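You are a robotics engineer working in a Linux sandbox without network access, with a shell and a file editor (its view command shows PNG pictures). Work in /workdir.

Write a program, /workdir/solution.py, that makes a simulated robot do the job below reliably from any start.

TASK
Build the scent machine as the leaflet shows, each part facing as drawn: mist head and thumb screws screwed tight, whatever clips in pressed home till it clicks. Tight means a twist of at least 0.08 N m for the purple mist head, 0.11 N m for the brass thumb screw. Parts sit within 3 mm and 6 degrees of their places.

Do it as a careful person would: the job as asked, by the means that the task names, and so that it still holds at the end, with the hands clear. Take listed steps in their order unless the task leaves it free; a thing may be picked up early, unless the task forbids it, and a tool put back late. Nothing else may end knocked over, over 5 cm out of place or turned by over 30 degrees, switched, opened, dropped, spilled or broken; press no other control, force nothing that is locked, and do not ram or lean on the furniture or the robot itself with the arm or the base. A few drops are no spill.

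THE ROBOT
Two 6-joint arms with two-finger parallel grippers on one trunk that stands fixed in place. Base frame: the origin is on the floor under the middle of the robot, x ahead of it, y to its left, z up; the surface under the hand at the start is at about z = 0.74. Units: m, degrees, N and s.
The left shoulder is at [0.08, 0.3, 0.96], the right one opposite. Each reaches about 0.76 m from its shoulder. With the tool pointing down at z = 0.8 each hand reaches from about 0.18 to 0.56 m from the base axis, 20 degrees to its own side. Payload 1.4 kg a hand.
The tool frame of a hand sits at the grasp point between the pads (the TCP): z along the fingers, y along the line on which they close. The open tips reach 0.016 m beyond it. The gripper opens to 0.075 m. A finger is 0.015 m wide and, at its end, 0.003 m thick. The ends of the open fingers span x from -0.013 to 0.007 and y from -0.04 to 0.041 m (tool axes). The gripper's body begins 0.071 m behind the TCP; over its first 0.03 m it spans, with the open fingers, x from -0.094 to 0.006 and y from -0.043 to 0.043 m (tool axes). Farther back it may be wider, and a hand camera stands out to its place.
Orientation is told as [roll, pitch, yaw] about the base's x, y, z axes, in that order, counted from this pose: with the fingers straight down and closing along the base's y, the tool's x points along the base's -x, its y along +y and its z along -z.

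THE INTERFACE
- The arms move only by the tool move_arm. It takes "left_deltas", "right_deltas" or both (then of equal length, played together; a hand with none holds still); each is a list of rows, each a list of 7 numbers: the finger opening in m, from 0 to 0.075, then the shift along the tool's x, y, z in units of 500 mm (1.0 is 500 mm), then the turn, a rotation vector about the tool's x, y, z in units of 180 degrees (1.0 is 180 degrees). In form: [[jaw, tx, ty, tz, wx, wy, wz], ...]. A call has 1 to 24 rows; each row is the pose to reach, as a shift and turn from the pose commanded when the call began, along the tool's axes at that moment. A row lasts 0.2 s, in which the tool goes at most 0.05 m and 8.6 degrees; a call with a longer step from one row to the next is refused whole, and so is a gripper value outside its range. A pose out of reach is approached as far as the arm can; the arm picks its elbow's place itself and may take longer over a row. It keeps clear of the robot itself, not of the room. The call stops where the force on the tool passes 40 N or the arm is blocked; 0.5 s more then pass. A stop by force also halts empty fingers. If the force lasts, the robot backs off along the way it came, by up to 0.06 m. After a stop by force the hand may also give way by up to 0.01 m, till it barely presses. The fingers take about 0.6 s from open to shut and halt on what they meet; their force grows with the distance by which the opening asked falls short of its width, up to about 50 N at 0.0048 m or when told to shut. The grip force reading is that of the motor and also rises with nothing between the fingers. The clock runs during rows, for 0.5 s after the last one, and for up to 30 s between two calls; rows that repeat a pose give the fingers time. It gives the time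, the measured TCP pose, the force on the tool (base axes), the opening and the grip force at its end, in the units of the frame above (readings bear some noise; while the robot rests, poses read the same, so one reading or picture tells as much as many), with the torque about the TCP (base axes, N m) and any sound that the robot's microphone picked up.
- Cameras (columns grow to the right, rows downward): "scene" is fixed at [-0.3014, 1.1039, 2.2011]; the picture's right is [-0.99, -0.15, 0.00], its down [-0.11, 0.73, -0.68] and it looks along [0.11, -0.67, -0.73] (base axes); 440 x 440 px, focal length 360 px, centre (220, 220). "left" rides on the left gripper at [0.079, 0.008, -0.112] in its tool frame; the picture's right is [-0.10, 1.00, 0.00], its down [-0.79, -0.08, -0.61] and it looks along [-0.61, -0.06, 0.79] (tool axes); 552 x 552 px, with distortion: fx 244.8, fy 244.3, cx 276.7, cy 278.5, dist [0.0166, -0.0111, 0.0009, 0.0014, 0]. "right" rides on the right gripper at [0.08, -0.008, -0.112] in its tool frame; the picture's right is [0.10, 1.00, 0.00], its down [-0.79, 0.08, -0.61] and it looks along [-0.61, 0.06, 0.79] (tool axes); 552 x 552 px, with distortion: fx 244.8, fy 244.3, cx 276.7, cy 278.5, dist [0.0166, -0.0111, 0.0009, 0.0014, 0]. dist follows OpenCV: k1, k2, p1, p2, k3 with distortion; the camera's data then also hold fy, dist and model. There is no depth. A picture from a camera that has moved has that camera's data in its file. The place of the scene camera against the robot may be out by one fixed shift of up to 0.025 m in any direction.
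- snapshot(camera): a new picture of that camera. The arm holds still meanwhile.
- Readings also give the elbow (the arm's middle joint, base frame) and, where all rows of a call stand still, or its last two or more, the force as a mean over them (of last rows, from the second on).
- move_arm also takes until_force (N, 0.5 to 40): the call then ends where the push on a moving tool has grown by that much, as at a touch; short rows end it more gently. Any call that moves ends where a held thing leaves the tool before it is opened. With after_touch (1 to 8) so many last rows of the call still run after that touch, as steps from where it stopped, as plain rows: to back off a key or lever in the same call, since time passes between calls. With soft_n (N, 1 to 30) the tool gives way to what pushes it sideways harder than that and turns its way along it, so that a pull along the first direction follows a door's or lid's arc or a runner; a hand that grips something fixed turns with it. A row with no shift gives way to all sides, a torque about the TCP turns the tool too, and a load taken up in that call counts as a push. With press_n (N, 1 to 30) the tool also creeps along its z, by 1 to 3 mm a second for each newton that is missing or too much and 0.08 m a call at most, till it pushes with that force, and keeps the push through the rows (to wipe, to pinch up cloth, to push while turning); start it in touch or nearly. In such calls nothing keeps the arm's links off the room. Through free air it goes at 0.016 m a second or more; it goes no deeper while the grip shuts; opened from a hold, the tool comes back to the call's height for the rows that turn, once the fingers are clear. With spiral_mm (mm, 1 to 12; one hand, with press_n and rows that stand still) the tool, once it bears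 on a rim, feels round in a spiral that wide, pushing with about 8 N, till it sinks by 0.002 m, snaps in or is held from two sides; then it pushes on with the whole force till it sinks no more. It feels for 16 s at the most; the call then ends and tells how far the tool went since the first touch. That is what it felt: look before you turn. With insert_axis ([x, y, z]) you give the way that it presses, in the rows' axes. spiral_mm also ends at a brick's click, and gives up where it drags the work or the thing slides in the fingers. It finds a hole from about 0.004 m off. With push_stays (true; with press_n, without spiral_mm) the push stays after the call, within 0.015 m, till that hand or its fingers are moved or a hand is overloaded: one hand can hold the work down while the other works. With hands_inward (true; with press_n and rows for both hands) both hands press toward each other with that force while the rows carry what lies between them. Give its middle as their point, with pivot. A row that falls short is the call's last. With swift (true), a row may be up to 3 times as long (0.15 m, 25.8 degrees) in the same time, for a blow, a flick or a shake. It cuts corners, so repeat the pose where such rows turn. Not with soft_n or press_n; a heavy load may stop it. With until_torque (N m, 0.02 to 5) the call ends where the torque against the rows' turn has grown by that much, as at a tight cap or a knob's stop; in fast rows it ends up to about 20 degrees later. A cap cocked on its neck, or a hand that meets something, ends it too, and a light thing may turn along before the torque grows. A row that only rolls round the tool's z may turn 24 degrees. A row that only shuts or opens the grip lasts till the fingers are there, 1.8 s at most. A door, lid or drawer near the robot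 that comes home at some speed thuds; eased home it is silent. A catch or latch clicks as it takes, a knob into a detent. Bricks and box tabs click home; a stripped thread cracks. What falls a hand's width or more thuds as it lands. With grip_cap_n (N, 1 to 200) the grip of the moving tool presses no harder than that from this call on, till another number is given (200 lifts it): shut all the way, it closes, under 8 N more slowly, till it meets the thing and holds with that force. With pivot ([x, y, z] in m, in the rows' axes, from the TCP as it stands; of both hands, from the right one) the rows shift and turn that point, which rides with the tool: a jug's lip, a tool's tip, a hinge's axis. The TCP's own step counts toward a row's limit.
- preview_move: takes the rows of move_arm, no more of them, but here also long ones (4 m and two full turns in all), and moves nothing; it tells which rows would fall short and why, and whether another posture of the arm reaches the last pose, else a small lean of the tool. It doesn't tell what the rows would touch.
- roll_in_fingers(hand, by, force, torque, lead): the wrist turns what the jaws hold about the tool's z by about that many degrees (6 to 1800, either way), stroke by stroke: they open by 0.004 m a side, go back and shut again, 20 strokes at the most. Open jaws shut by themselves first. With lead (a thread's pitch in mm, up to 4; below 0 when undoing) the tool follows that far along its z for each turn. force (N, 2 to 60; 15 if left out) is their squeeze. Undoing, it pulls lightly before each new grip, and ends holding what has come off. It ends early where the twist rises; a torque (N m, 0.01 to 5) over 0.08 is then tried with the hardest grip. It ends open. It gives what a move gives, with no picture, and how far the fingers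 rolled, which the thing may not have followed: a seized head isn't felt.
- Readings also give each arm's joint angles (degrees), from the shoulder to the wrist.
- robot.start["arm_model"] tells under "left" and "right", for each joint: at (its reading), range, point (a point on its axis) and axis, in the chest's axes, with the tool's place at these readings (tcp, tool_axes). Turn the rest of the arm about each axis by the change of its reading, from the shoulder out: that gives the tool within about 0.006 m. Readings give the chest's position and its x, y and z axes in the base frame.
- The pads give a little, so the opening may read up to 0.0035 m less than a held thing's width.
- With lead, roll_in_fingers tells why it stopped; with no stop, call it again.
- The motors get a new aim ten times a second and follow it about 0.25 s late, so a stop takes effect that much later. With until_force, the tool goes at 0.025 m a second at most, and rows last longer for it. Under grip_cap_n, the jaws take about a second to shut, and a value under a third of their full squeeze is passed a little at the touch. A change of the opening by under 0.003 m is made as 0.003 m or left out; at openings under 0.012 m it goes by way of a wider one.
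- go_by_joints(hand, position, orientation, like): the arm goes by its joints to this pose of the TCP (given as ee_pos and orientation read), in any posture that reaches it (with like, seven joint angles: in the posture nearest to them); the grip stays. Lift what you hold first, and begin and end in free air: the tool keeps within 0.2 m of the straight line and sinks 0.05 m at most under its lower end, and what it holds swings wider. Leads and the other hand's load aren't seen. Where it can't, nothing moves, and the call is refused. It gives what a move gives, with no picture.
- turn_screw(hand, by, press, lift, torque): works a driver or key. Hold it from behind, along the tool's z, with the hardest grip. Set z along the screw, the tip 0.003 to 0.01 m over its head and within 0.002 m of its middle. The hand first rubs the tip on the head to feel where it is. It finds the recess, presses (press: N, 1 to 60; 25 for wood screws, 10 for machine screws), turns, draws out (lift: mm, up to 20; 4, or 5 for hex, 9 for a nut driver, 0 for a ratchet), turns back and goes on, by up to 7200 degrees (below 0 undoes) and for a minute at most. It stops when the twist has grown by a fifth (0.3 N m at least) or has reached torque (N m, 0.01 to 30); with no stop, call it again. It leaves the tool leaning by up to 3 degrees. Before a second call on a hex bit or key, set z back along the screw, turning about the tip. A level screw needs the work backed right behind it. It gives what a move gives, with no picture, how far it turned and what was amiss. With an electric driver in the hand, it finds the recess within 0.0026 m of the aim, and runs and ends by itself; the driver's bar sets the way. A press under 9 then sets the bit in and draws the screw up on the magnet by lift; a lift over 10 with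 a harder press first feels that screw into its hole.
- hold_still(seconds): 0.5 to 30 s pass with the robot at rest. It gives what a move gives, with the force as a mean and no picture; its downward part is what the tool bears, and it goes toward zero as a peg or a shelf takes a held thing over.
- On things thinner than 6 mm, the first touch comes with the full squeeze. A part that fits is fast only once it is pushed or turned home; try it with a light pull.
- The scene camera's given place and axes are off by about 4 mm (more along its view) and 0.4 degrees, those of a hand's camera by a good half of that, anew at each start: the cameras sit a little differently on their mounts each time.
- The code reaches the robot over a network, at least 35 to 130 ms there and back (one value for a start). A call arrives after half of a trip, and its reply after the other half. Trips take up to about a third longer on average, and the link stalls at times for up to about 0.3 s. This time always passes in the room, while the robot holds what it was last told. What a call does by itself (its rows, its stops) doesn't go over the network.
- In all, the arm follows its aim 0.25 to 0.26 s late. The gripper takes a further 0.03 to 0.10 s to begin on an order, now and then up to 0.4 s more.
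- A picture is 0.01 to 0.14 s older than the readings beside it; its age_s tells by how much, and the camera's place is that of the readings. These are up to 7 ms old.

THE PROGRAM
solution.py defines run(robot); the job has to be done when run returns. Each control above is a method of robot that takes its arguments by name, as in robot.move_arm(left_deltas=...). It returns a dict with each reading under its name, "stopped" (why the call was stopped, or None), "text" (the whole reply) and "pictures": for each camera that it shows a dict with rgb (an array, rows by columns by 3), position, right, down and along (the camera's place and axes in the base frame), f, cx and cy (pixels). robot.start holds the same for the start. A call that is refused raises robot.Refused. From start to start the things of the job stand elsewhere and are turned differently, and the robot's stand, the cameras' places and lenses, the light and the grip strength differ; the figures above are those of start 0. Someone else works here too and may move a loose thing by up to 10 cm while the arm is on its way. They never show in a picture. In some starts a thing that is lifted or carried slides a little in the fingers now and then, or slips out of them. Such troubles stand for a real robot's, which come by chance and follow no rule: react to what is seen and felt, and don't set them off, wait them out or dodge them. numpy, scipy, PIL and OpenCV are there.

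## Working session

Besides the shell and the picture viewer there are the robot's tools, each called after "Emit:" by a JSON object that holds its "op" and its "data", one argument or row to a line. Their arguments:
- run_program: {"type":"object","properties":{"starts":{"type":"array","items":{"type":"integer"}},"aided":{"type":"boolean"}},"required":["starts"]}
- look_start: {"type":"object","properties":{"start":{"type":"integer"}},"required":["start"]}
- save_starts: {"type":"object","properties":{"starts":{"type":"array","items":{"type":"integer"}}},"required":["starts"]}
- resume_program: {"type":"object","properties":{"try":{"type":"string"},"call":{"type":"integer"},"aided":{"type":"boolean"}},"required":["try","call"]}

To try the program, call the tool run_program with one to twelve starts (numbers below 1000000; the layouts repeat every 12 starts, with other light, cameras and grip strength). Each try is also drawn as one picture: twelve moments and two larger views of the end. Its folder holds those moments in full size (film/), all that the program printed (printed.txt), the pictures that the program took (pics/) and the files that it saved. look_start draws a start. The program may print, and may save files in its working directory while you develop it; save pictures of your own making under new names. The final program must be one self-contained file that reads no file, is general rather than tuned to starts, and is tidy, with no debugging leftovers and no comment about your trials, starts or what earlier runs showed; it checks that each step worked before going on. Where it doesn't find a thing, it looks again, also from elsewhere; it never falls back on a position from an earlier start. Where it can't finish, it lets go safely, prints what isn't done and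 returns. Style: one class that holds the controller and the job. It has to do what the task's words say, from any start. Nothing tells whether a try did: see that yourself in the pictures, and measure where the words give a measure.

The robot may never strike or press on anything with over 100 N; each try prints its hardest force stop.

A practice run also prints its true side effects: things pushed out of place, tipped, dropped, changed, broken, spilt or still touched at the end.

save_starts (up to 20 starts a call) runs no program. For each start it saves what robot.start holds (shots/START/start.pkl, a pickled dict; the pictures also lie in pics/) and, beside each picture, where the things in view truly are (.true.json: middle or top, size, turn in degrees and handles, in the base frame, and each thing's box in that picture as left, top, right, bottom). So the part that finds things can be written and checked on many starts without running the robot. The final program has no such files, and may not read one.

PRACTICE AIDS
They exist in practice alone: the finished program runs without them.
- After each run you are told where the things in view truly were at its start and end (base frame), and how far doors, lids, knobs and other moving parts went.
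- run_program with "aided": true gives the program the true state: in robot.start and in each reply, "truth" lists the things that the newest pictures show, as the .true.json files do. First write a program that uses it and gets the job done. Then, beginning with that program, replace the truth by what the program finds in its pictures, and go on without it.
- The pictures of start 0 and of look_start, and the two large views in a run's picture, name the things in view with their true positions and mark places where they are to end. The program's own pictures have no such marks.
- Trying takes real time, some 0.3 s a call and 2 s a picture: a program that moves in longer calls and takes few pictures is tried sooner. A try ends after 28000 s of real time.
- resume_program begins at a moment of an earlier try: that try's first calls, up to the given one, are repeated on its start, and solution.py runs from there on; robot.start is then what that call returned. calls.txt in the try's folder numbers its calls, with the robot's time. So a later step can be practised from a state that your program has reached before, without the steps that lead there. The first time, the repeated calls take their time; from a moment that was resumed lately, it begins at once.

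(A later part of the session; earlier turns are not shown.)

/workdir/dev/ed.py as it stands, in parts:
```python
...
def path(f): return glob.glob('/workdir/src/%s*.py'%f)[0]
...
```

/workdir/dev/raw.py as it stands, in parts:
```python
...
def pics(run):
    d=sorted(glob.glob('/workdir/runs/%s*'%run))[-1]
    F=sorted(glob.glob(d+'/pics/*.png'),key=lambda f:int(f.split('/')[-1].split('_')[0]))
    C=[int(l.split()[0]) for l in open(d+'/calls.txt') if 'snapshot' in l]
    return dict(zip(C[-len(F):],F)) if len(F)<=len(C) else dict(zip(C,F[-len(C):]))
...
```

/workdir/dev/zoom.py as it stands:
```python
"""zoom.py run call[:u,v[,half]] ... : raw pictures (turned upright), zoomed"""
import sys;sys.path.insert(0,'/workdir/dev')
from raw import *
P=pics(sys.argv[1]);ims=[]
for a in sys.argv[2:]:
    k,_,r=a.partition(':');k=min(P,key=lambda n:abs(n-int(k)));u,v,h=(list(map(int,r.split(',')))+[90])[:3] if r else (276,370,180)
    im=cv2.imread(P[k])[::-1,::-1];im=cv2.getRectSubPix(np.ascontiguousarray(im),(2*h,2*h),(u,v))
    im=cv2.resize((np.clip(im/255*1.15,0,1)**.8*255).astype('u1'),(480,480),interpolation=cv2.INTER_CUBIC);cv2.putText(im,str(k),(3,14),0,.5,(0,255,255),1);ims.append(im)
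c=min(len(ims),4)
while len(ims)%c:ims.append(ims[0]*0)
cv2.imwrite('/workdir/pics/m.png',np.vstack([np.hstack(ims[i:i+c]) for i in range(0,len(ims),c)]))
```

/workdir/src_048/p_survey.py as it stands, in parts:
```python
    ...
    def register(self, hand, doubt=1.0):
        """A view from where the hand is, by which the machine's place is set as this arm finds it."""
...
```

View /workdir/pics/m.png

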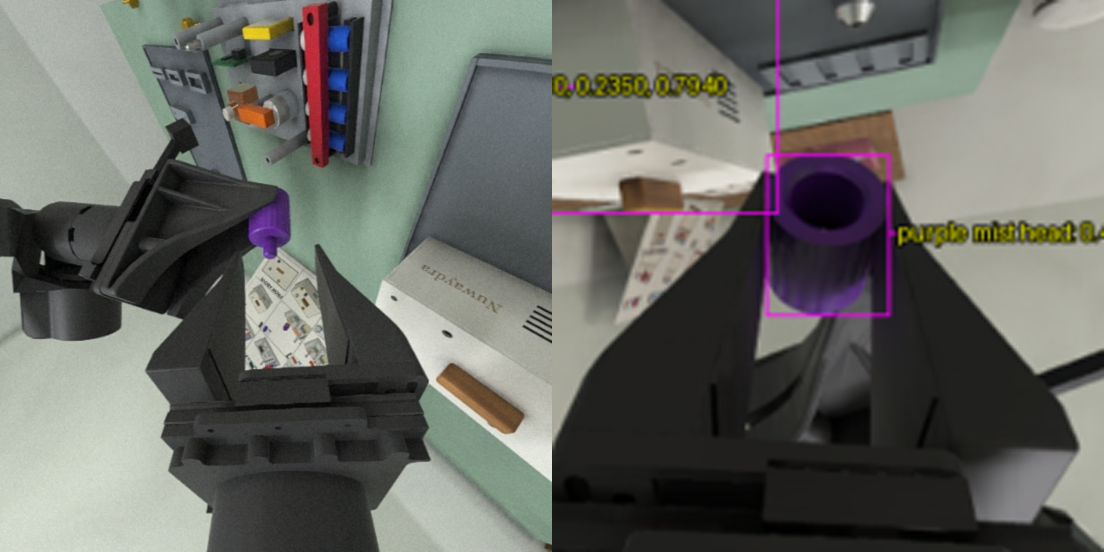

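```bash
cd /workdir; python3 dev/lg.py 048_start70 660 760 'settled|anchor|register|bear'
```

```text
661 held filter 0.97 0.81 [ 0.3 -0.07 0.29 0.08 -1.48 -0.26]
662 TRUE(ch) filter [ -8. -47. 39.] yaw 0 tilt 2.0
667 lift [0.0 0.7 0.7]
674 is_in filter 1.18 0.90 [ 0.53 0.3 -0.95 0.55 -0.52 -0.69]
674 TRUE(ch) filter [ -8. -46. 24.] yaw -1 tilt 0.0
674 DONE 6 filter
674 CHECKPOINT s7 call 674 clock 1168 real 1058 cpu 149
674 STEP 7 fan
678 examine fan [(0.93, 0.82, ([ 0.68, -0.48, -0.42, -0.15, -0.56, 0.13])), (0.93, 0.81, ([ 0.71, -0.47, -0.49, 0.39, -0.39, -179.87]))]
678 plan fan 0.6 right [] 12 [-1.5 0. 20. ] tilts 0.4 0.0 z 24.0 [inf, inf, 0.6, 20.0]
680 before fan 0.87 0.67 [-1.11 1.17 -0.72 0.18 0.25 0.43]
#684 t1186 r {n2, grip_cap_n: 45} F[-0.7, -0.1, 1.0] w11.3 g37
685 rose 25 20.02
686 held fan 0.96 0.81 [-1.59 0.43 -0.46 -0.31 0.28 -0.56]
688 held fan 1.10 0.87 [-1.6 0.17 -0.42 -0.25 0.21 -0.59]
693 held fan 0.68 0.62 [-1.66 -0.15 -0.37 -0.27 0.28 -0.01] slid 0.86 0.67 [ 5.41 -1.41 -0.35 0.58 13.03 -1.13]
702 held fan 0.65 0.53 [ 1.1 0. -1.66 0.35 1.49 -0.6 ] slid 0.74 0.56 [ 3.68 -0.11 -0.47 0.44 3.81 -0.76]
707 TRUE(ch) fan [-13. -22. 45.] yaw 178 tilt 15.0
712 lift [0.7 1.1 5.1]
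719 is_in fan 0.75 0.66 [ 0.91 2.8 4.83 24.1 -0.74 -1.07]
719 TRUE(ch) fan [-10. -22. 30.] yaw 179 tilt 24.0
719 TROUBLE the fan does not sit in its place
727 is_in fan 0.72 0.68 [ 0.65 2.66 4.9 23.99 0.12 -1.73]
727 TRUE(ch) fan [-10. -22. 30.] yaw 179 tilt 24.0
731 examine fan [(0.44, 0.44, ([ 0.46, 3.78, 1.14, 1.73, -0.53, 0.61])), (0.38, 0.21, ([ -5.16, -6.26, 7.72, -23.17, 5.47, -27.73]))]
731 vote 0.15259904
731 spot fan [396. -48. 47.] 0 None
731 vote 0.14358631
731 spot fan [372. -44. 47.] 1 (([382.7 , -33.26, 46.6]), 0.55, 0.45)
731 vote 0.14135534
731 spot fan [416. -52. 47.] 1 (([411.1 , -34.54, 36.9]), 0.63, 0.58)
731 vote 0.136293
731 spot fan [392. 92. 18.] 2 (([392.76, 119.41, 10.1]), 0.39, 0.37)
731 vote 0.1283254
731 spot fan [396. -68. 59.] 1 (([388.77, -43.42, 47.1]), 0.7, 0.43)
731 vote 0.12337185
731 spot fan [440. 92. 18.] 2 (([443.91, 107.22, 27.3]), 0.25, 0.4)
731 vote 0.12021472
731 spot fan [388. 68. 31.] 2 (([392.42, 119.45, 11.4]), 0.33, 0.37)
731 vote 0.112804614
731 spot fan [432. 64. 31.] 1 (([445.02, 94.51, 33.3]), 0.4, 0.39)
731 vote 0.10597359
731 spot fan [404. 48. 43.] 2 (([387.28, 105.33, 17.1]), 0.32, 0.35)
731 vote 0.105548784
731 spot fan [556. 64. 31.] 2 (([584.77, 91.63, 19.0]), 0.64, 0.28)
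731 vote 0.10200211
731 spot fan [500. 92. 18.] 2 (([491.54, 93.34, 20.9]), 0.38, 0.28)
731 vote 0.099009685
731 spot fan [548. 88. 18.] 2 (([567.86, 85.45, 22.3]), 0.63, 0.3)
735 examine fan [(0.36, 0.28, ([ 1.79, -4.55, -1.84, -3.63, -0.06, -0.49])), (0.69, 0.4, ([-15.7 , -2.53, 12.85, 0.52, 68.92, 165.24]))]
735 plan fan 0.7 right [] 12 [-1.5 0. 20. ] tilts 0.5 0.0 z 24.0 [1.5, 20.2, 0.7, 20.0]
737 before fan 0.88 0.76 [-6.2 -0.09 -0.25 1.16 0.72 -0.2 ]
#742 t1266 r {n2, grip_cap_n: 45} F[0.0, -0.7, 0.5] w0.0 g23
742 TROUBLE the fingers shut to 0 mm on the fan
750 examine fan [(0.32, 0.29, ([-2.36, -1.11, -1.22, -0.49, -0.22, -0.47])), (0.45, 0.27, ([ -3.59, 1.78, -2.17, -4.24, -0.82, -29.66]))]
750 vote 0.13707793
750 spot fan [ 420. -204. 31.] 1 (([ 446.5 , -220.57, 17.5]), 0.64, 0.26)
750 vote 0.114472136
750 spot fan [ 408. -256. 13.] 1 (([ 393.26, -241.96, 24.5]), 0.34, 0.52)
750 vote 0.112234995
750 spot fan [ 380. -204. 43.] 1 (([ 395.6 , -240.87, 11.3]), 0.46, 0.42)
750 vote 0.10118855
750 spot fan [400. 96. 18.] 2 (([390.86, 99.02, 35.0]), 0.26, 0.4)
750 vote 0.09975471
750 spot fan [420. 204. 49.] 1 (([426.65, 251.19, 30.0]), 0.32, 0.35)
750 vote 0.0982013
750 spot fan [ 448. -316. 37.] 1 (([ 446.16, -334.99, 26.1]), 0.39, 0.36)
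750 vote 0.09776475
750 spot fan [ 372. -184. 59.] 1 (([ 377.11, -195.04, 69.5]), 0.23, 0.41)
750 vote 0.09290596
750 spot fan [ 432. -284. 49.] 1 (([ 424.62, -295.9 , 29.1]), 0.11, 0.33)
750 vote 0.091932915
750 spot fan [ 536. -272. 49.] 1 (([ 558.39, -278.56, 25.1]), 0.28, 0.28)
750 vote 0.0910057
750 spot fan [384. -28. 34.] 1 (([387.73, -29.44, 45.0]), 0.6, 0.21)
750 vote 0.0892366
750 spot fan [ 480. -376. 13.] 1 (([ 487.05, -372.7 , 26.2]), 0.29, 0.37)
750 vote 0.08843612
750 spot fan [380. 96. 18.] 1 (([386.53, 104.34, 27.8]), 0.37, 0.41)
754 examine fan [(0.2, 0.17, ([ 1.11, 2.07, -0.06, -10.65, 3.49, 8.77])), (0.31, 0.25, ([-7.64, 2.95, 13.73, 94.96, 37.28, -5.53]))]
754 vote 0.19254076
754 spot fan [ 476. -408. 27.] 1 (([ 456.04, -354.54, 49.5]), 0.33, 0.37)
754 vote 0.16209432
754 spot fan [ 404. -260. 24.] 3 (([ 394.15, -270.19, 21.7]), 0.39, 0.24)
754 vote 0.16097395
754 spot fan [ 408. -344. 24.] 1 (([ 403.69, -332.72, 33.7]), 0.62, 0.15)
754 vote 0.15994112
754 spot fan [ 468. -384. 37.] 0 None
754 vote 0.14841141
754 spot fan [ 604. -348. 24.] 3 (([ 538.35, -312.26, 59.1]), 0.28, 0.19)
754 vote 0.1434762
754 spot fan [ 584. -344. 37.] 3 (([ 590.76, -357.41, 30.2]), 0.35, 0.25)
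754 vote 0.13155028
754 spot fan [ 404. -368. 15.] 1 (([ 389.98, -370.62, 26.4]), 0.39, 0.24)
754 vote 0.12472771
754 spot fan [ 484. -428. 27.] 1 (([ 488.02, -423.45, 27.1]), 0.3, 0.23)
754 vote 0.114958346
754 spot fan [ 572. -320. 49.] 3 (([ 538.67, -311.87, 59.2]), 0.27, 0.19)
754 vote 0.11199411
754 spot fan [ 624. -348. 13.] 3 (([ 539.23, -313.38, 58.7]), 0.29, 0.18)
754 vote 0.1078523
754 spot fan [ 416. -276. 15.] 3 (([ 387.99, -261.21, 26.7]), 0.21, 0.28)
754 vote 0.10666386
754 spot fan [ 424. -364. 13.] 1 (([ 421.37, -367.27, 27.2]), 0.31, 0.32)
758 examine fan [(0.26, 0.21, ([-0.8 , -4.57, -1.2 , 2.15, 3.49, -0.84])), (0.24, 0.1, ([-17.76, 14.93, 4. , 2.67, 60.51, 129.23]))]
758 vote 0.24044973
758 spot fan [ 408. -356. 15.] 3 (([ 388.74, -345.02, 26.6]), 0.15, 0.1)
758 vote 0.17653254
758 spot fan [ 404. -376. 15.] 3 (([ 393.82, -361.36, 39.4]), 0.14, 0.09)
758 vote 0.16329695
758 spot fan [ 604. -348. 24.] 5 (([ 541.85, -307.21, 58.7 ]), 0.25, 0.13)
758 vote 0.16138165
758 spot fan [ 424. -368. 13.] 3 (([ 412.44, -377.35, 37.8]), 0.28, 0.17)
758 vote 0.15916753
758 spot fan [ 404. -336. 37.] 3 (([ 402.58, -335.7 , 32.8]), 0.29, 0.09)
758 vote 0.14337592
758 spot fan [ 584. -344. 37.] 5 (([ 591.43, -358.75, 31.3]), 0.35, 0.22)
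758 vote 0.14264798
758 spot fan [ 624. -352. 13.] 4 (([ 584.86, -310.5 , 25.6 ]), 0.15, 0.26)
758 vote 0.14051703
758 spot fan [ 424. -388. 13.] 3 (([ 408.49, -378.38, 35.4 ]), 0.34, 0.2)
758 vote 0.13482437
758 spot fan [ 632. -380. 13.] 0 None
758 vote 0.13159427
758 spot fan [ 408. -272. 15.] 5 (([ 403.4 , -273.49, 27.5]), 0.26, 0.2)
758 vote 0.11950052
758 spot fan [ 400. -296. 24.] 4 (([ 393.56, -292.05, 22.6]), 0.38, 0.17)
758 vote 0.11923318
758 spot fan [ 408. -436. 25.] 3 (([ 417.46, -428.08, 26.4]), 0.15, 0.16)
```

View /workdir/pics/m.png

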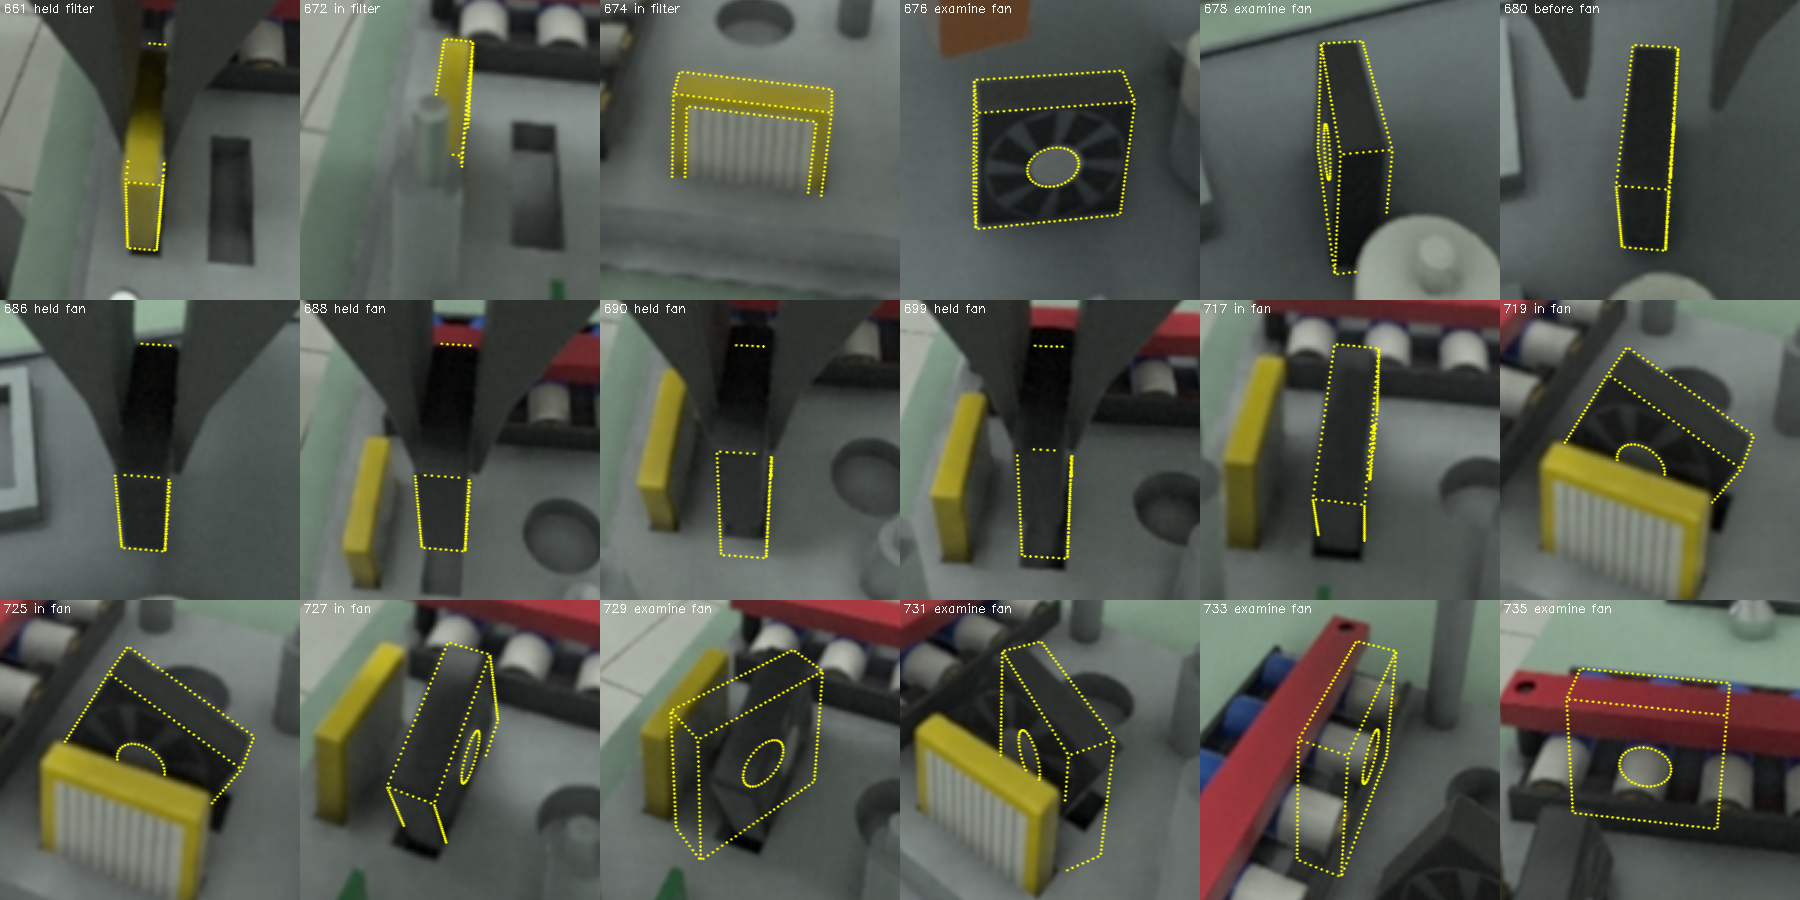

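```bash
cd /workdir; python3 dev/lg.py 048_start78 755 850 'settled|anchor|register|bear|vote|spot'
```

```text
755 held tube 0.68 0.59 [ 2.2 0.37 0.02 -1.19 4.67 0.53]
757 held tube 0.77 0.68 [ 3. 0.34 -0.73 -1.49 6.18 0.71]
761 held tube 0.77 0.68 [ 2.73 0.37 -0.47 -1.63 5.98 0.77]
765 TRUE(ch) tube [65.4 26.8 79. ] yaw 166 tilt 6.0
769 lift [-0.5 0.5 36.3]
#770 t1240 r {n6, press_n: 7, spiral_mm: 6} F[1.8, 1.6, 8.6] w12.9 g39 the right went: [-0.0009, -0.0019, -0.0004]
770 lift [-1.5 -0.6 35.5]
772 lift [ 0.3 -0.2 38.6]
773 rose 19.86 13.10
774 held tube 0.73 0.66 [ 3.22 0.27 -0.93 -0.84 6.97 0.4 ]
776 held tube 0.72 0.63 [ 3.27 0.23 -0.96 -1.04 7.2 0.52]
784 held tube 0.68 0.61 [ 2.9 0.28 -0.59 -1.33 6.81 0.69] slid 0.78 0.68 [-0.71 0.41 2.42 -1.34 -1.71 0.62]
786 TRUE(ch) tube [66.5 27.8 78. ] yaw 165 tilt 7.0
790 lift [-0.8 -1.2 35.3]
#791 t1275 r {n6, press_n: 7, spiral_mm: 6} F[2.4, 0.9, 8.2] w12.5 g39 the right went: [-0.0009, -0.0021, -0.0005]
791 lift [-2.1 -2.0 34.9]
793 lift [-0.4 -1.5 37.6]
794 rose 20.85 15.34
795 held tube 0.62 0.55 [ 3.54 -0.1 -1.3 -0.16 7.55 0.12]
797 held tube 0.67 0.59 [ 3.97 -0.16 -1.77 -0.32 7.91 0.2 ]
803 held tube 0.70 0.62 [ 4.28 -0.22 -2.22 -0.39 7.93 0.22]
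806 TRUE(ch) tube [66.0 28.7 78. ] yaw 164 tilt 8.0
810 lift [ 0.5 -0.5 36.2]
811 lift [ 7.9 3.1 30.4 ]
815 lift [ 7.9 3.9 25.6]
816 lift [11.9 5.7 13.0]
824 is_in tube 0.32 0.34 [-0.34 -0.24 -0.67 -0.12 0.58 0. ]
824 TROUBLE the tube does not sit in its place
832 is_in tube 0.34 0.32 [ -3.9 0.62 2.98 -7.34 -16.63 0. ]
832 TRUE(ch) tube [-26.4 73.9 5. ] yaw -93 tilt 84.0
837 examine tube [(0.34, 0.31, ([ 1.14, 3.77, 0.14, -3.94, -2.12, -0.86]))]
842 examine tube [(0.1, 0.1, ([-1.67, -1.5 , 2.11, -0.33, -1.13, 2.08]))]
847 examine tube [(0.3, 0.27, ([ 3.25, -3.5 , 0.08, -1.34, 1.53, -1.08])), (0.63, 0.58, ([ -6.69, -23.44, 1.58, -51.4 , 5.76, -119.74]))]
847 plan tube inf bold left [] 14.0 [ 1.5 0. 17.5] tilts 88.3 180.0 z 35.0 [inf, inf, inf, inf]
847 TROUBLE there is no way to take the tube
```

View /workdir/pics/m.png

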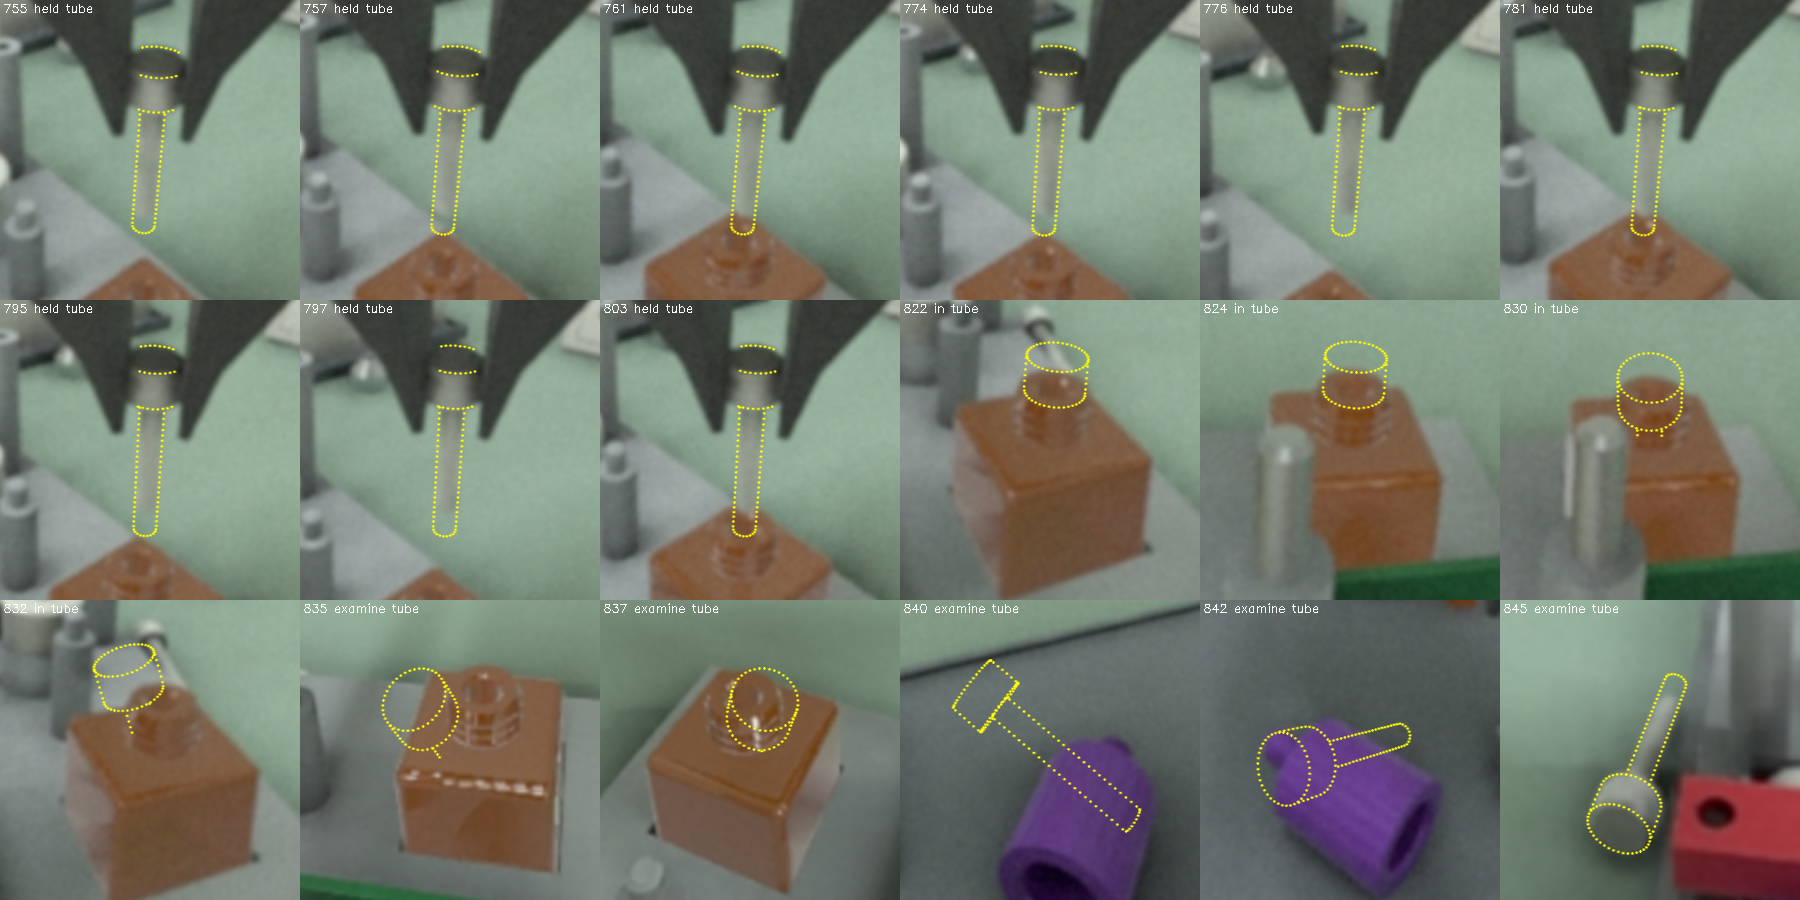

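```bash
cd /workdir; cat src/b_shapes.py; python3 dev/lg.py 048_start78 738 756 'settled|anchor|register|bear|vote|spot'; python3 dev/lg.py 048_start78 738 756 . ; cp pics/m.png pics/m2.png; python3 dev/zoom.py 048_start78 755:276,330,60 757:276,330,60 845 847
```

```text
# ---------------------------------------------------------------- the kit and the gripper

DECK, TRAY_FLOOR = 16.0, 6.0
SCREW_POSTS = (-34, 48), (96, -48)


def chassis_pieces():
    pieces = [box(230, 135, 0, 3, "grey"), box(217, 122, 3, DECK, "grey"),
              pocket(patch(37, 37, DECK, "grey", 68, 25), 13), pocket(disc(28, DECK, "grey", -12, 18), 13),
              pocket(patch(41, 13, DECK, "grey", -8, -22), 13), pocket(patch(41, 9, DECK, "grey", -8, -46), 13),
              pocket(patch(51, 3.4, DECK, None, 66, -20), 8),
              cylinder(12, DECK, 73, "grey", 45, -47), cylinder(6, 73, 88, "grey", 45, -47),
              cylinder(12, DECK, 46, "grey", 22, 18), cylinder(6, 46, 53.3, "grey", 22, 18)]
    for x, y in SCREW_POSTS:
        pieces += [cylinder(13, DECK, 76, "grey", x, y), disc(5.3, 76, None, x, y)]
    for s in (-1, 1):
        pieces += [box(2.8, 97.5, DECK, 28.5, "black", -75 + 27.4 * s),
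                   cylinder(8.5, DECK, 29.5, "black", -75, 53.5 * s), cylinder(6, 29.5, 37.6, "black", -75, 53.5 * s)]
        pieces += [box(5.7, width, DECK, 23.3, "black", -75 + 19 * s, y)
                   for y, width in ((-47.4, 2.7), (-25.5, 9.8), (0, 9.8), (25.5, 9.8), (47.4, 2.7))]
    return pieces


def tray_pieces(fittings):
    pieces = [box(260, 280, 0, 6, "grey")]
    for s in (-1, 1):
        pieces += [box(260, 3.5, 6, 10, "grey", 0, 138.25 * s), box(3.5, 273, 6, 10, "grey", 128.25 * s)]
    if not fittings:
        return pieces + [box(66, 122, 6, 11, "grey", -83, -70)] + [
            pocket(patch(52.4, 10.3, 11, "grey", -83, y), 2) for y in (-115, -85, -55, -25)]
    for x, length, width, top, slot in ((-85, 56, 26, 18, (41.5, 13.5)), (0, 56, 22, 18, (41.5, 9.5)),
                                        (85, 64, 18, 17, (51.5, 3.9))):
        pieces += [box(length, width, 6, top, "grey", x, -100), pocket(patch(*slot, top, None, x, -100), 10)]
    return pieces + [box(80, 24, 6, 20, "grey", 50, -30), disc(6, 20, None, 24, -30), disc(6, 20, None, 76, -30),
                     box(26, 26, 6, 46, "grey", 0, 100), disc(7, 46, None, 0, 100)]


def cover_pieces():
    holes = [(6.3, x, y) for x, y in SCREW_POSTS] + [(8, 45, -47), (12.8, 68, 25)]
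    return [box(224, 129, 0, 77, "white"), box(59, 14.7, 77, 96, "wood", -2, -5)] + [
        disc(d, 77, None, x, y) for d, x, y in holes]


UPRIGHT = about("x", 90)  # stands flat pieces on edge, their upper faces toward -y
SHAPES = {
    "parts tray": solid(tray_pieces(False), 3),
    "fittings tray": solid(tray_pieces(True), 3),
    "chassis": solid(chassis_pieces(), 2),
    "cover": solid(cover_pieces(), 2),
    "leaflet": solid([prism(rectangle(-210, 210, -96.5, -93, 0), rectangle(-210, 210, 38, 41.5, 265), "white")], 4),
    "strap": solid([box(16, 120, -5, 5, "red")] + [cylinder(6.4, -5.1, 5.1, None, 0, y) for y in (-53.5, 53.5)]),
    "cell": solid(placed(about("y", 90), [cylinder(14.5, -25, 9, "blue"), cylinder(14.5, 9, 24.2, "white")])),
    "mist head": solid([cylinder(29.6, -23.7, 11.7, "purple"), cylinder(9.6, 11.7, 23.7, "purple"),
                        cylinder(19, -23.8, -23, None)]),
    "card": solid(placed(UPRIGHT, [box(50, 38, -1.2, 1.2, "green"), box(14, 10.2, 1.2, 9, "black", -13, 1.8),
                                   patch(10.2, 10.2, 1.25, "black", 9.1, 5.7)]
                         + [box(2.7, 7.9, -1.3, 1.3, "gold", x, -15) for x in range(-20, 21, 5)])),
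    "bridge": solid([box(50, 14, -7, 7, "orange")] + [cylinder(7, -7.1, -6.3, None, x) for x in (-17, 17)]),
    "bottle": solid([box(35, 35, -22.5, 12.5, "brown"), cylinder(17.5, 12.5, 23, "brown"), disc(8.5, 23, "brown")]),
    "filter": solid([box(40, 8, -20, 20, "yellow"), box(33, 8.2, -16.5, 16.5, "white")]),
    "screw": solid([cylinder(4.8, -12, 1, "brass"), cylinder(20, 1, 12, "brass")]),
    "wheel": solid([cylinder(22, -7, 7, "black")]),
    "pump": solid([cylinder(27, -25, 0, None), cylinder(27, 0, 17, "white"), cylinder(6, 17, 25, "white")]),
    "tube": solid([cylinder(5.6, -23.5, 15, "white"), cylinder(14, 15, 23.5, "white")]),
    "fan": solid(placed(UPRIGHT, [box(40, 40, -6, 6, "black"), cylinder(13.6, -6.1, 6.1, "pale")])),
    "nozzle": solid([cylinder(22, -9.5, 1.5, None), cylinder(22, 1.5, 9.5, "white", top=10), disc(5, 9.5, "black")]),
}
# The ways in which each part can rest square on a flat top, the usual one first.
RESTING = {kind: about("x", [0, 90]) for kind in ("bottle", "pump", "nozzle", "filter", "fan", "wheel")} | {
    "strap": about("y", [0, 90]), "cell": about("y", [0, 90, 270]), "card": about("x", [90, 270, 0]),
    "bridge": about("x", [0]), "mist head": about("x", [90, 0, 180]), "screw": about("x", [0, 90, 180]),
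    "tube": about("x", [0, 90, 180])}
COVER_TO_TRAY = at(y=-69)  # the kit comes with the cover on the back half of the parts tray
LANDMARKS = ("chassis", "parts tray", "fittings tray")
HEAVY = "chassis", "cover"

# Sections through a finger, from the tip back: z, the span in x, and the span in y beyond half the opening.
FINGER = [(16, -4.5, 6.1, 0, 2.7), (5.6, -15.7, 5.7, 0.25, 5), (-8.4, -27.9, 4.9, 0.9, 8),
          (-28.4, -46.4, 5.2, 2.4, 16), (-50.4, -77.2, 4.9, 3.5, 25.4), (-58, -98, 5, 3.5, 28), (-72, -98, 5, 0, 28)]


def finger_pieces(jaw, sections=len(FINGER)):
    pieces = []
    for s in (-1, 1):
        rings = np.array([rectangle(x0, x1, *sorted((s * (jaw / 2 + y0), s * (jaw / 2 + y1))), z)
                          for z, x0, x1, y0, y1 in FINGER[:sections]])
        pieces += [prism(rings[0] - [0, 0, 0.9], rings[0], None)]
        pieces += [prism(back, front, None, rims=False) for front, back in zip(rings, rings[1:])]
    return pieces


HAND_BODY = [box(102, 88, -104, -70, None, -44), cylinder(70, -205, -104, None, -44),
             box(80, 30, -150, -122, None, 30), *placed(at(79, 0, -112) @ about("y", -37.7), [box(26, 44, -26, 2, None)])]
ONE_FINGER, BODY = solid(finger_pieces(0)[len(FINGER):], 20), solid(HAND_BODY, 20)
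JAW_OPEN = 75.0


740 is_in pump 0.63 0.51 [ 0.05 0.12 -0.13 0.73 -1.06 0. ]
740 TRUE(ch) pump [-11.6 18.2 29. ] yaw -133 tilt 0.0
740 DONE 9 pump
740 CHECKPOINT s10 call 740 clock 1184 real 1046 cpu 156
740 STEP 10 tube
744 examine tube [(0.97, 0.8, ([-0.03, -0.05, -0.09, -0.19, 0.39, 0.7 ])), (0.98, 0.8, ([ -0.07, -0.07, -0. , -0.81, 0.47, 131.38]))]
744 plan tube 1.1 right [] 14.0 [ 2.0 0. 20.8] tilts 19.7 20.0 z 47.0 [5.2, 21.8, 1.1, 20.0]
746 before tube 0.54 0.53 [-0.03 -0.14 0.05 0.03 -0.03 -0.34]
#751 t1203 r {n2, grip_cap_n: 45} F[-1.1, -0.1, -0.7] w12.9 g39
752 rose 25 20.02
753 held tube 0.52 0.52 [ 2.48 0.41 -0.17 -0.92 5.08 0.41]
755 held tube 0.68 0.59 [ 2.2 0.37 0.02 -1.19 4.67 0.53]
```

View /workdir/pics/m.png

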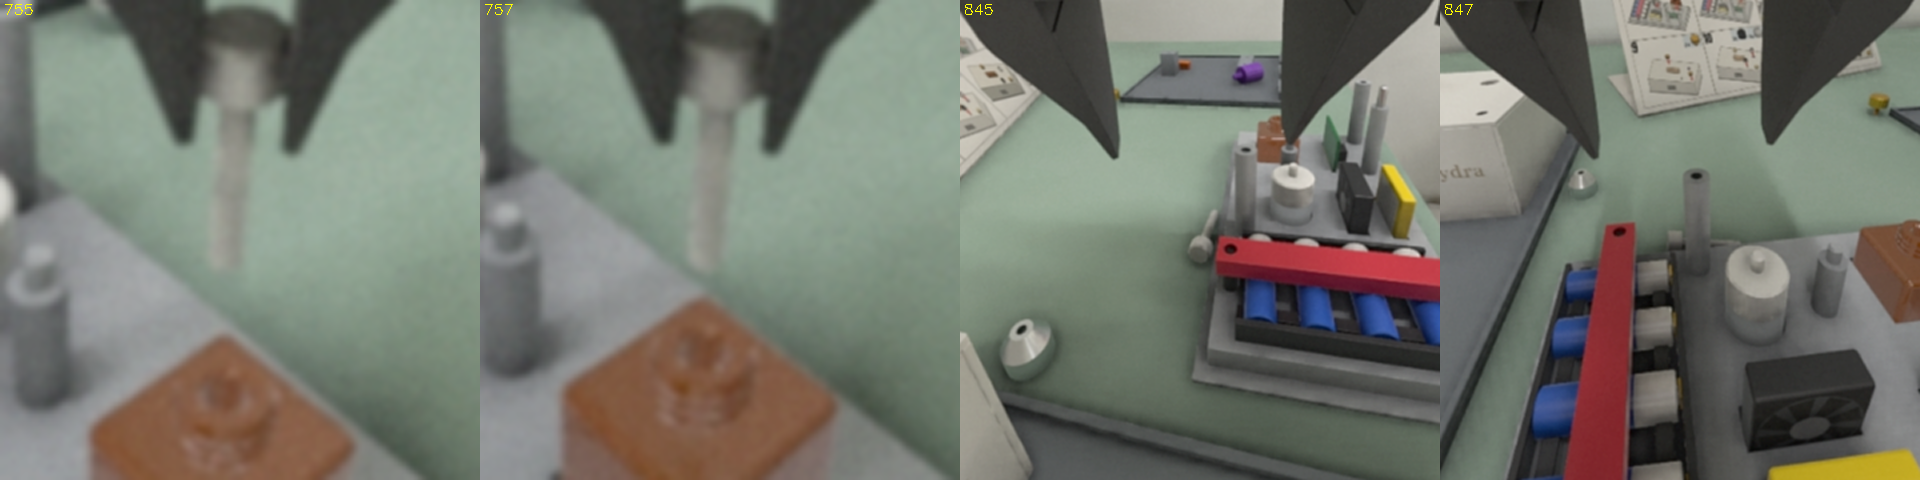

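View /workdir/pics/m2.png

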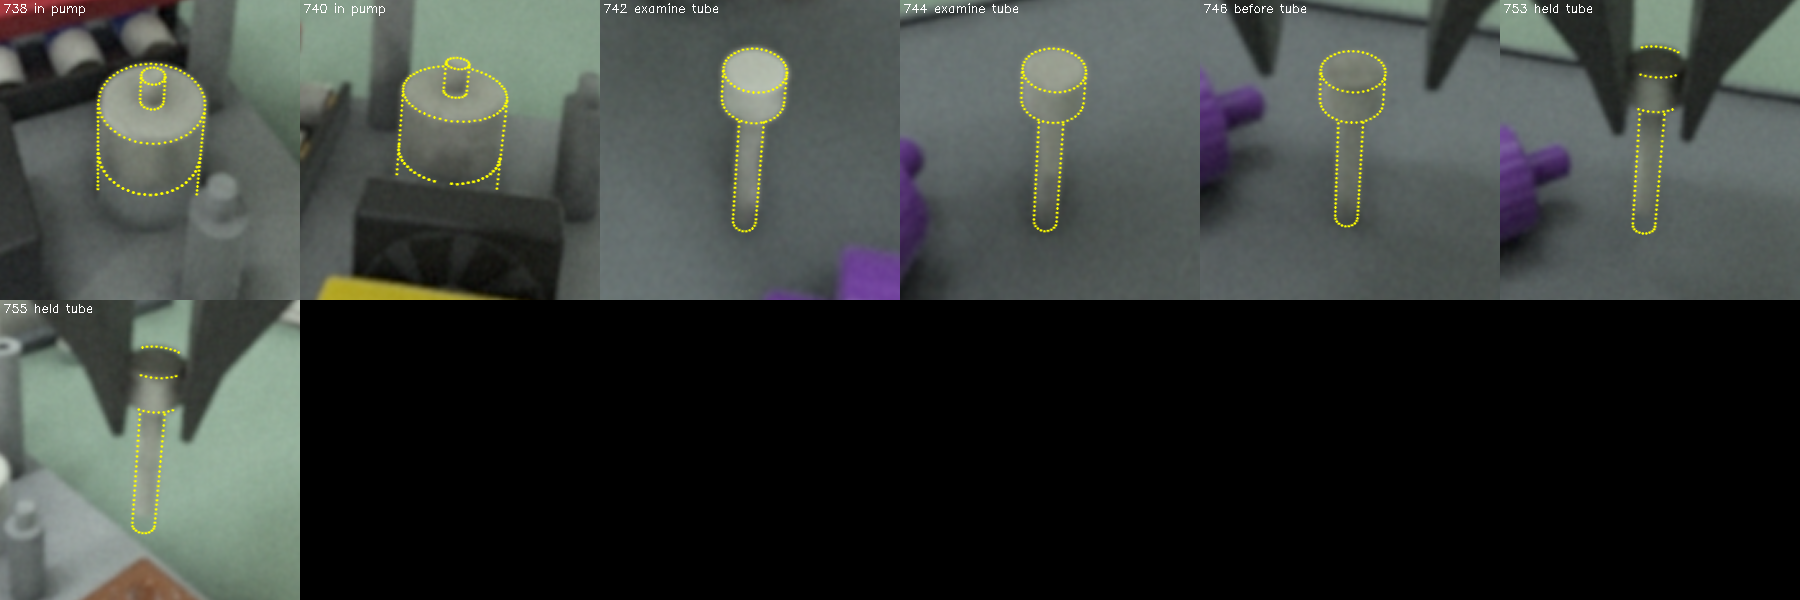

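```bash
cd /workdir; for d in runs/04[678]_start*; do echo "$d $(awk '/STEP 10/{f=1} /DONE 10/{f=0} f' $d/log.txt | grep -E 'held tube|TRUE.*tube|handover|spiral|TROUBLE' | head -6 | sed -E 's/ +/ /g; s/#[0-9]+ t[0-9]+ move_arm.*spiral.*/SPIRAL/; s/handover.*/HO/; s/slid.*/slid/' | cut -c1-62| tr '\n' '|')"; done | cut -c6-330; cat dev/raw.py | head -40; cat dev/rv.py
```

```text
046_start54  held tube 0.85 0.80 [-2.26 0.41 0.96 -1.12 -2. 0.39]| held tube 0.82 0.78 [-1.69 0.22 0.57 -1.04 -1.01 0.37]| held tube 0.87 0.84 [-2.43 0.15 1.32 -0.93 -1.37 0.35]| held tube 0.89 0.85 [-2.61 0.13 1.57 -0.86 -1.25 0.35]| TRUE(ch) tube [66.44 24.84 80. ] yaw -39 tilt 2.0|SPIRAL|
046_start55 
046_start56  held tube 1.07 0.88 [ 0.79 0.55 1.39 -1.12 0.15 -0.18]| held tube 0.76 0.75 [ 1.06 0.39 0.79 -1.02 0.12 -0.16]| held tube 0.80 0.78 [ 0.95 0.42 0.88 -1.13 0.06 -0.16]| held tube 0.82 0.79 [ 0.92 0.4 0.95 -1.17 0.12 -0.15]| TRUE(ch) tube [68.55 26.2 79. ] yaw -46 tilt 1.0|SPIRAL|
046_start57  held tube 0.89 0.80 [-0.44 -0.05 -0.03 0.06 -0.3 0.02]| held tube 0.99 0.82 [-0.6 0.07 0.37 -0.07 -0.19 0.01]| held tube 1.08 0.86 [-0.68 0.1 0.51 -0.05 -0.14 0.02]| held tube 1.11 0.88 [-0.69 0.12 0.54 -0.08 -0.12 0.03]| TRUE(ch) tube [67. 24. 80.] yaw 51 tilt 1.0|SPIRAL|
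046_start58  held tube 0.89 0.84 [-1.32 0.57 -0.23 -1.2 -0.51 0.73]| held tube 0.85 0.76 [-1.21 0.58 -0.34 -1.15 -0.38 0.68]| held tube 0.83 0.80 [-1.36 0.58 -0.11 -1.18 -0.3 0.73]| held tube 0.82 0.81 [-1.37 0.54 -0.06 -1.15 -0.21 0.75]| TRUE(ch) tube [69.41 22.79 78. ] yaw -140 tilt 2.0|SPIRAL|
046_start59  held tube 1.04 0.88 [-0.25 0.93 -0.42 -2.09 0.17 0. ]| held tube 0.68 0.68 [-0.35 1.11 -0.13 -1.62 0.08 -0.05]| held tube 0.73 0.73 [-0.61 1.03 0.18 -2.09 0.17 0.01]| held tube 0.75 0.74 [-0.95 1.01 0.65 -2.18 0.31 0.05]| TRUE(ch) tube [70. 28. 82.] yaw 118 tilt 1.0|SPIRAL|
047_start60  held tube 0.70 0.72 [-0.43 0.76 0.32 -0.82 0.36 -0.8 ]| held tube 0.73 0.58 [-0.84 0.24 0.31 -0.25 -1.76 -0.23]| held tube 0.86 0.69 [-1.67 0.21 0.42 -0.2 -3.68 -0.18]| held tube 0.90 0.73 [-2.25 0.15 0.93 -0.12 -4.46 -0.08]| TRUE(ch) tube [66.57 25.17 79. ] yaw -143 tilt 4.0| TRUE(ch) tube [68.55 26.2 35. ] ya
047_start61  held tube 0.70 0.69 [-0.05 -0.19 0.07 0.31 0.89 -0.26]| held tube 0.77 0.72 [ 0.51 -0.33 -1.33 0.55 6.34 -0.51] slid| held tube 0.74 0.74 [ 0.39 -0.25 -1.18 0.72 6.33 -0.74] slid| held tube 0.78 0.78 [-0.09 -0.23 -0.53 0.68 6.54 -0.65]| TRUE(ch) tube [67.43 23.83 79. ] yaw -56 tilt 5.0|SPIRAL|
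047_start62 
047_start63  held tube 0.94 0.83 [ 0.17 1. 0.64 -1.97 -0.2 0. ]| held tube 1.01 0.79 [ 0.07 0.93 0.65 -1.77 -0.43 -0.03]| held tube 1.10 0.86 [-0.06 0.9 0.74 -1.92 -0.54 0.01]| held tube 1.16 0.88 [-0.21 0.9 1.01 -2. -0.47 0.05]| TRUE(ch) tube [68.19 24.39 81. ] yaw -74 tilt 1.0|SPIRAL|
047_start64  held tube 0.85 0.84 [ 0.3 0.25 -0.16 -0.33 0.43 -0.01]| held tube 0.95 0.80 [ 0.18 0.08 -0.18 0.02 0.16 0.01]| held tube 1.06 0.88 [ 0.27 0.12 -0.36 0.15 0.05 0.02]| held tube 1.06 0.88 [ 0.38 0.11 -0.61 0.15 -0.02 0.03]| TRUE(ch) tube [67.41 22.83 80. ] yaw 88 tilt 1.0|SPIRAL|
047_start65  held tube 0.90 0.83 [-0.23 0.57 -0.6 -0.97 2.26 0.36]| held tube 0.97 0.82 [-0.36 0.57 -0.28 -1.41 2.47 0.58]| held tube 0.99 0.84 [-0.58 0.58 0.05 -1.52 2.69 0.67]| held tube 0.99 0.85 [-0.74 0.58 0.3 -1.56 2.87 0.71]| TRUE(ch) tube [68.64 21.2 80. ] yaw 25 tilt 2.0|SPIRAL|
047_start66 
047_start67  held tube 0.82 0.71 [ 0.56 0.64 1.44 -1.71 -0.23 0.01]| held tube 0.85 0.79 [ 1.07 0.54 1.41 -1.24 0.93 0.03]| held tube 0.87 0.79 [ 0.19 0.59 2.22 -1.41 0.1 0.04]| held tube 0.90 0.82 [-0.17 0.67 2.76 -1.5 0.11 0.06]| TRUE(ch) tube [68. 23. 79.] yaw -122 tilt 1.0|SPIRAL|
047_start68  held tube 1.02 0.86 [ 0.2 0.58 0.45 -1.36 -0.16 -0.24]| held tube 0.77 0.79 [-0.38 0.15 0.51 -0.21 -0.27 -0.04]| held tube 0.80 0.80 [-0.43 0.16 0.32 -0.29 -0.46 -0.04]| held tube 0.81 0.80 [-0.31 0.14 0.08 -0.25 -0.45 -0.03]| TRUE(ch) tube [70. 25. 76.] yaw -43 tilt 0.0|SPIRAL|
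048_start69  held tube 0.35 0.35 [-1.12 -0.02 -0.13 0.01 1.29 0.03]| TROUBLE the tube is not in the fingers as it should be | held tube 0.70 0.68 [-0.65 0.11 0.27 -0.1 -0.05 -0.16]| held tube 0.82 0.78 [-0.83 0.05 0.13 -0.04 -0.69 -0.02]| held tube 0.88 0.81 [-1.11 0.01 0.46 -0.01 -0.79 -0.01]| held tube 0.85 0.78 [-1.08 -0
048_start70 
048_start71  held tube 0.89 0.82 [-0.3 0.67 0.38 -1.83 0.31 0.01]| held tube 0.69 0.73 [-0.23 0.67 0.63 -1.4 0.41 0.01]| held tube 0.75 0.75 [-0.62 0.69 1.14 -1.67 0.53 -0.04]| held tube 0.74 0.74 [-0.84 0.7 1.4 -1.78 0.57 -0.04]| TRUE(ch) tube [69.55 26.22 82. ] yaw 118 tilt 1.0|SPIRAL|
048_start72  held tube 0.85 0.74 [-1.13 0.02 -0.84 -0.02 0.9 -0.08]| held tube 0.97 0.83 [-1.11 0.05 -0.99 -0.05 0.91 -0.09]| held tube 1.01 0.85 [-1.11 -0.04 -1.02 0.06 0.88 0.07]| held tube 1.03 0.87 [-1.13 -0.05 -0.99 0.08 0.89 0.1 ]| TRUE(ch) tube [68.86 23.64 80. ] yaw -139 tilt 1.0| TRUE(ch) tube [67.86 23.58 35. ] ya
048_start73  held tube 0.69 0.67 [ 0.22 -0.98 -0.74 1.36 2.35 -1.12]| held tube 0.74 0.66 [ 0.29 -1.02 -0.83 1.41 2.23 -1.16]| held tube 0.76 0.69 [-0.48 -0.96 0.07 1.55 2.06 -1.28]| held tube 0.78 0.70 [-1.05 -0.9 0.79 1.55 2.08 -1.28]| TRUE(ch) tube [68.46 25.81 76. ] yaw -21 tilt 1.0|SPIRAL|
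048_start74  held tube 0.39 0.39 [-1.21 -0.31 -0.85 0.12 0.7 -0.17] slid| TROUBLE the tube is not in the fingers as it should be | held tube 0.71 0.60 [ 0.42 0.09 0.03 -0.07 -0.4 -0.11] slid| HO| held tube 0.70 0.82 [-0.67 -0.03 0.34 0. 2.41 -0.12] slid| held tube 0.50 0.53 [ 0.35 0.17 0.93 -0.08 0.56 0.01]|
048_start76 
048_start78  held tube 0.52 0.52 [ 2.48 0.41 -0.17 -0.92 5.08 0.41]| held tube 0.68 0.59 [ 2.2 0.37 0.02 -1.19 4.67 0.53]| held tube 0.77 0.68 [ 3. 0.34 -0.73 -1.49 6.18 0.71]| held tube 0.77 0.68 [ 2.73 0.37 -0.47 -1.63 5.98 0.77]| TRUE(ch) tube [65.48 26.86 79. ] yaw 166 tilt 6.0|SPIRAL|
048_start80  held tube 0.90 0.83 [-0.23 -0.13 0.74 0.46 -0.54 0.1 ]| held tube 0.74 0.73 [-0.15 -0.11 0.75 0.48 -0.53 0.08]| held tube 0.74 0.73 [-0.01 -0.13 0.17 0.36 -0.75 0.08]| held tube 0.76 0.74 [ 0.21 -0.19 -0.24 0.19 -0.75 0.04]| TRUE(ch) tube [68.9 24.61 76. ] yaw -116 tilt 1.0|SPIRAL|
"""raw pictures of a run by call number"""
import glob,json,cv2,numpy as np
def pics(run):
    d=sorted(glob.glob('/workdir/runs/%s*'%run))[-1]
    F=sorted(glob.glob(d+'/pics/*.png'),key=lambda f:int(f.split('/')[-1].split('_')[0]))
    C=[int(l.split()[0]) for l in open(d+'/calls.txt') if 'snapshot' in l]
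    return dict(zip(C[-len(F):],F)) if len(F)<=len(C) else dict(zip(C,F[-len(C):]))
def load(f):
    p=json.load(open(f[:-3]+'json'));p['rgb']=cv2.imread(f)[...,::-1].copy();return p
"""rebuild views of a run offline"""
import sys,re,os;sys.path.insert(0,'/workdir/dev')
from devrun import *
import raw
class Run:
    def __init__(s,run):
        s.d='/workdir/runs/'+run;s.P=raw.pics(run);s.ck=[];s.nom={}
        for k in range(18):
            f=s.d+'/ck_s%d.pkl'%k
            if os.path.exists(f):s.ck.append((pickle.loads(zlib.decompress(open(f,'rb').read()))[0],f,k))
        for n,f,k in s.ck:
            if n in s.P:
                h='left' if 'left' in s.P[n] else 'right';b=restore(f);s.nom[h]=inv(b.read_pose(h))@s.cam(raw.load(s.P[n]))
    def cam(s,p):
        T=at(*(1000*np.array(p['position'])-[0,0,TABLE_HEIGHT]));T[:3,:3]=Rotation.from_matrix(np.array([p['right'],p['down'],p['along']]).T).as_matrix();return T
    def state(s,n):
        f,k=[(f,k) for m,f,k in s.ck if m<n][-1];b=restore(f);b.true=b.save=lambda *a:None;return b,STEPS[k]
    def view(s,b,n,jaw=75):
        p=raw.load(s.P[n]);h='left' if 'left' in s.P[n] else 'right'
        if h not in s.nom:return None
        q=inverse(h,s.cam(p)@inv(s.nom[h]))[0];g=table_gain(p['rgb'])
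        v=make_view(p,b.gain[h] if g is None else g,true_pose(h,b.errors[h],q)@b.mount[h]);v.hand,v.q,v.jaw,v.n=h,q,jaw,n;b.mask_fingers(v);return v
```

```bash
cd /workdir; python3 - <<'EOF'
import glob,cv2,numpy as np,re,sys
sys.path.insert(0,'dev')
import raw
ims=[]
for r in ['047_start60','047_start61','047_start63','047_start64','047_start65','047_start67','048_start71','048_start72','048_start73','048_start80','046_start57','046_start58']:
    L=open('runs/%s/log.txt'%r).read();L=L[L.index('STEP 10'):]
    ns=[int(m.group(1)) for m in re.finditer(r'snap #(\d+) \w+\n(?:  register.*\n)?  held tube',L)]
    P=raw.pics(r)
    for n in (ns[0],ns[2]):
        im=cv2.imread(P[n])[::-1,::-1];u=276+(18 if 'left' in P[n] else -18)*0
        im=cv2.getRectSubPix(np.ascontiguousarray(im),(50,100),(276,335))
        im=cv2.resize((np.clip(im/255*1.3,0,1)**.8*255).astype('u1'),(160,320),interpolation=cv2.INTER_CUBIC);cv2.putText(im,r[-2:],(3,14),0,.5,(0,255,255),1);ims.append(im)
cv2.imwrite('pics/m.png',np.vstack([np.hstack(ims[i:i+12]) for i in (0,12)]))
EOF
```

```text
Traceback (most recent call last):
  File "<stdin>", line 9, in <module>
IndexError: list index out of range
```

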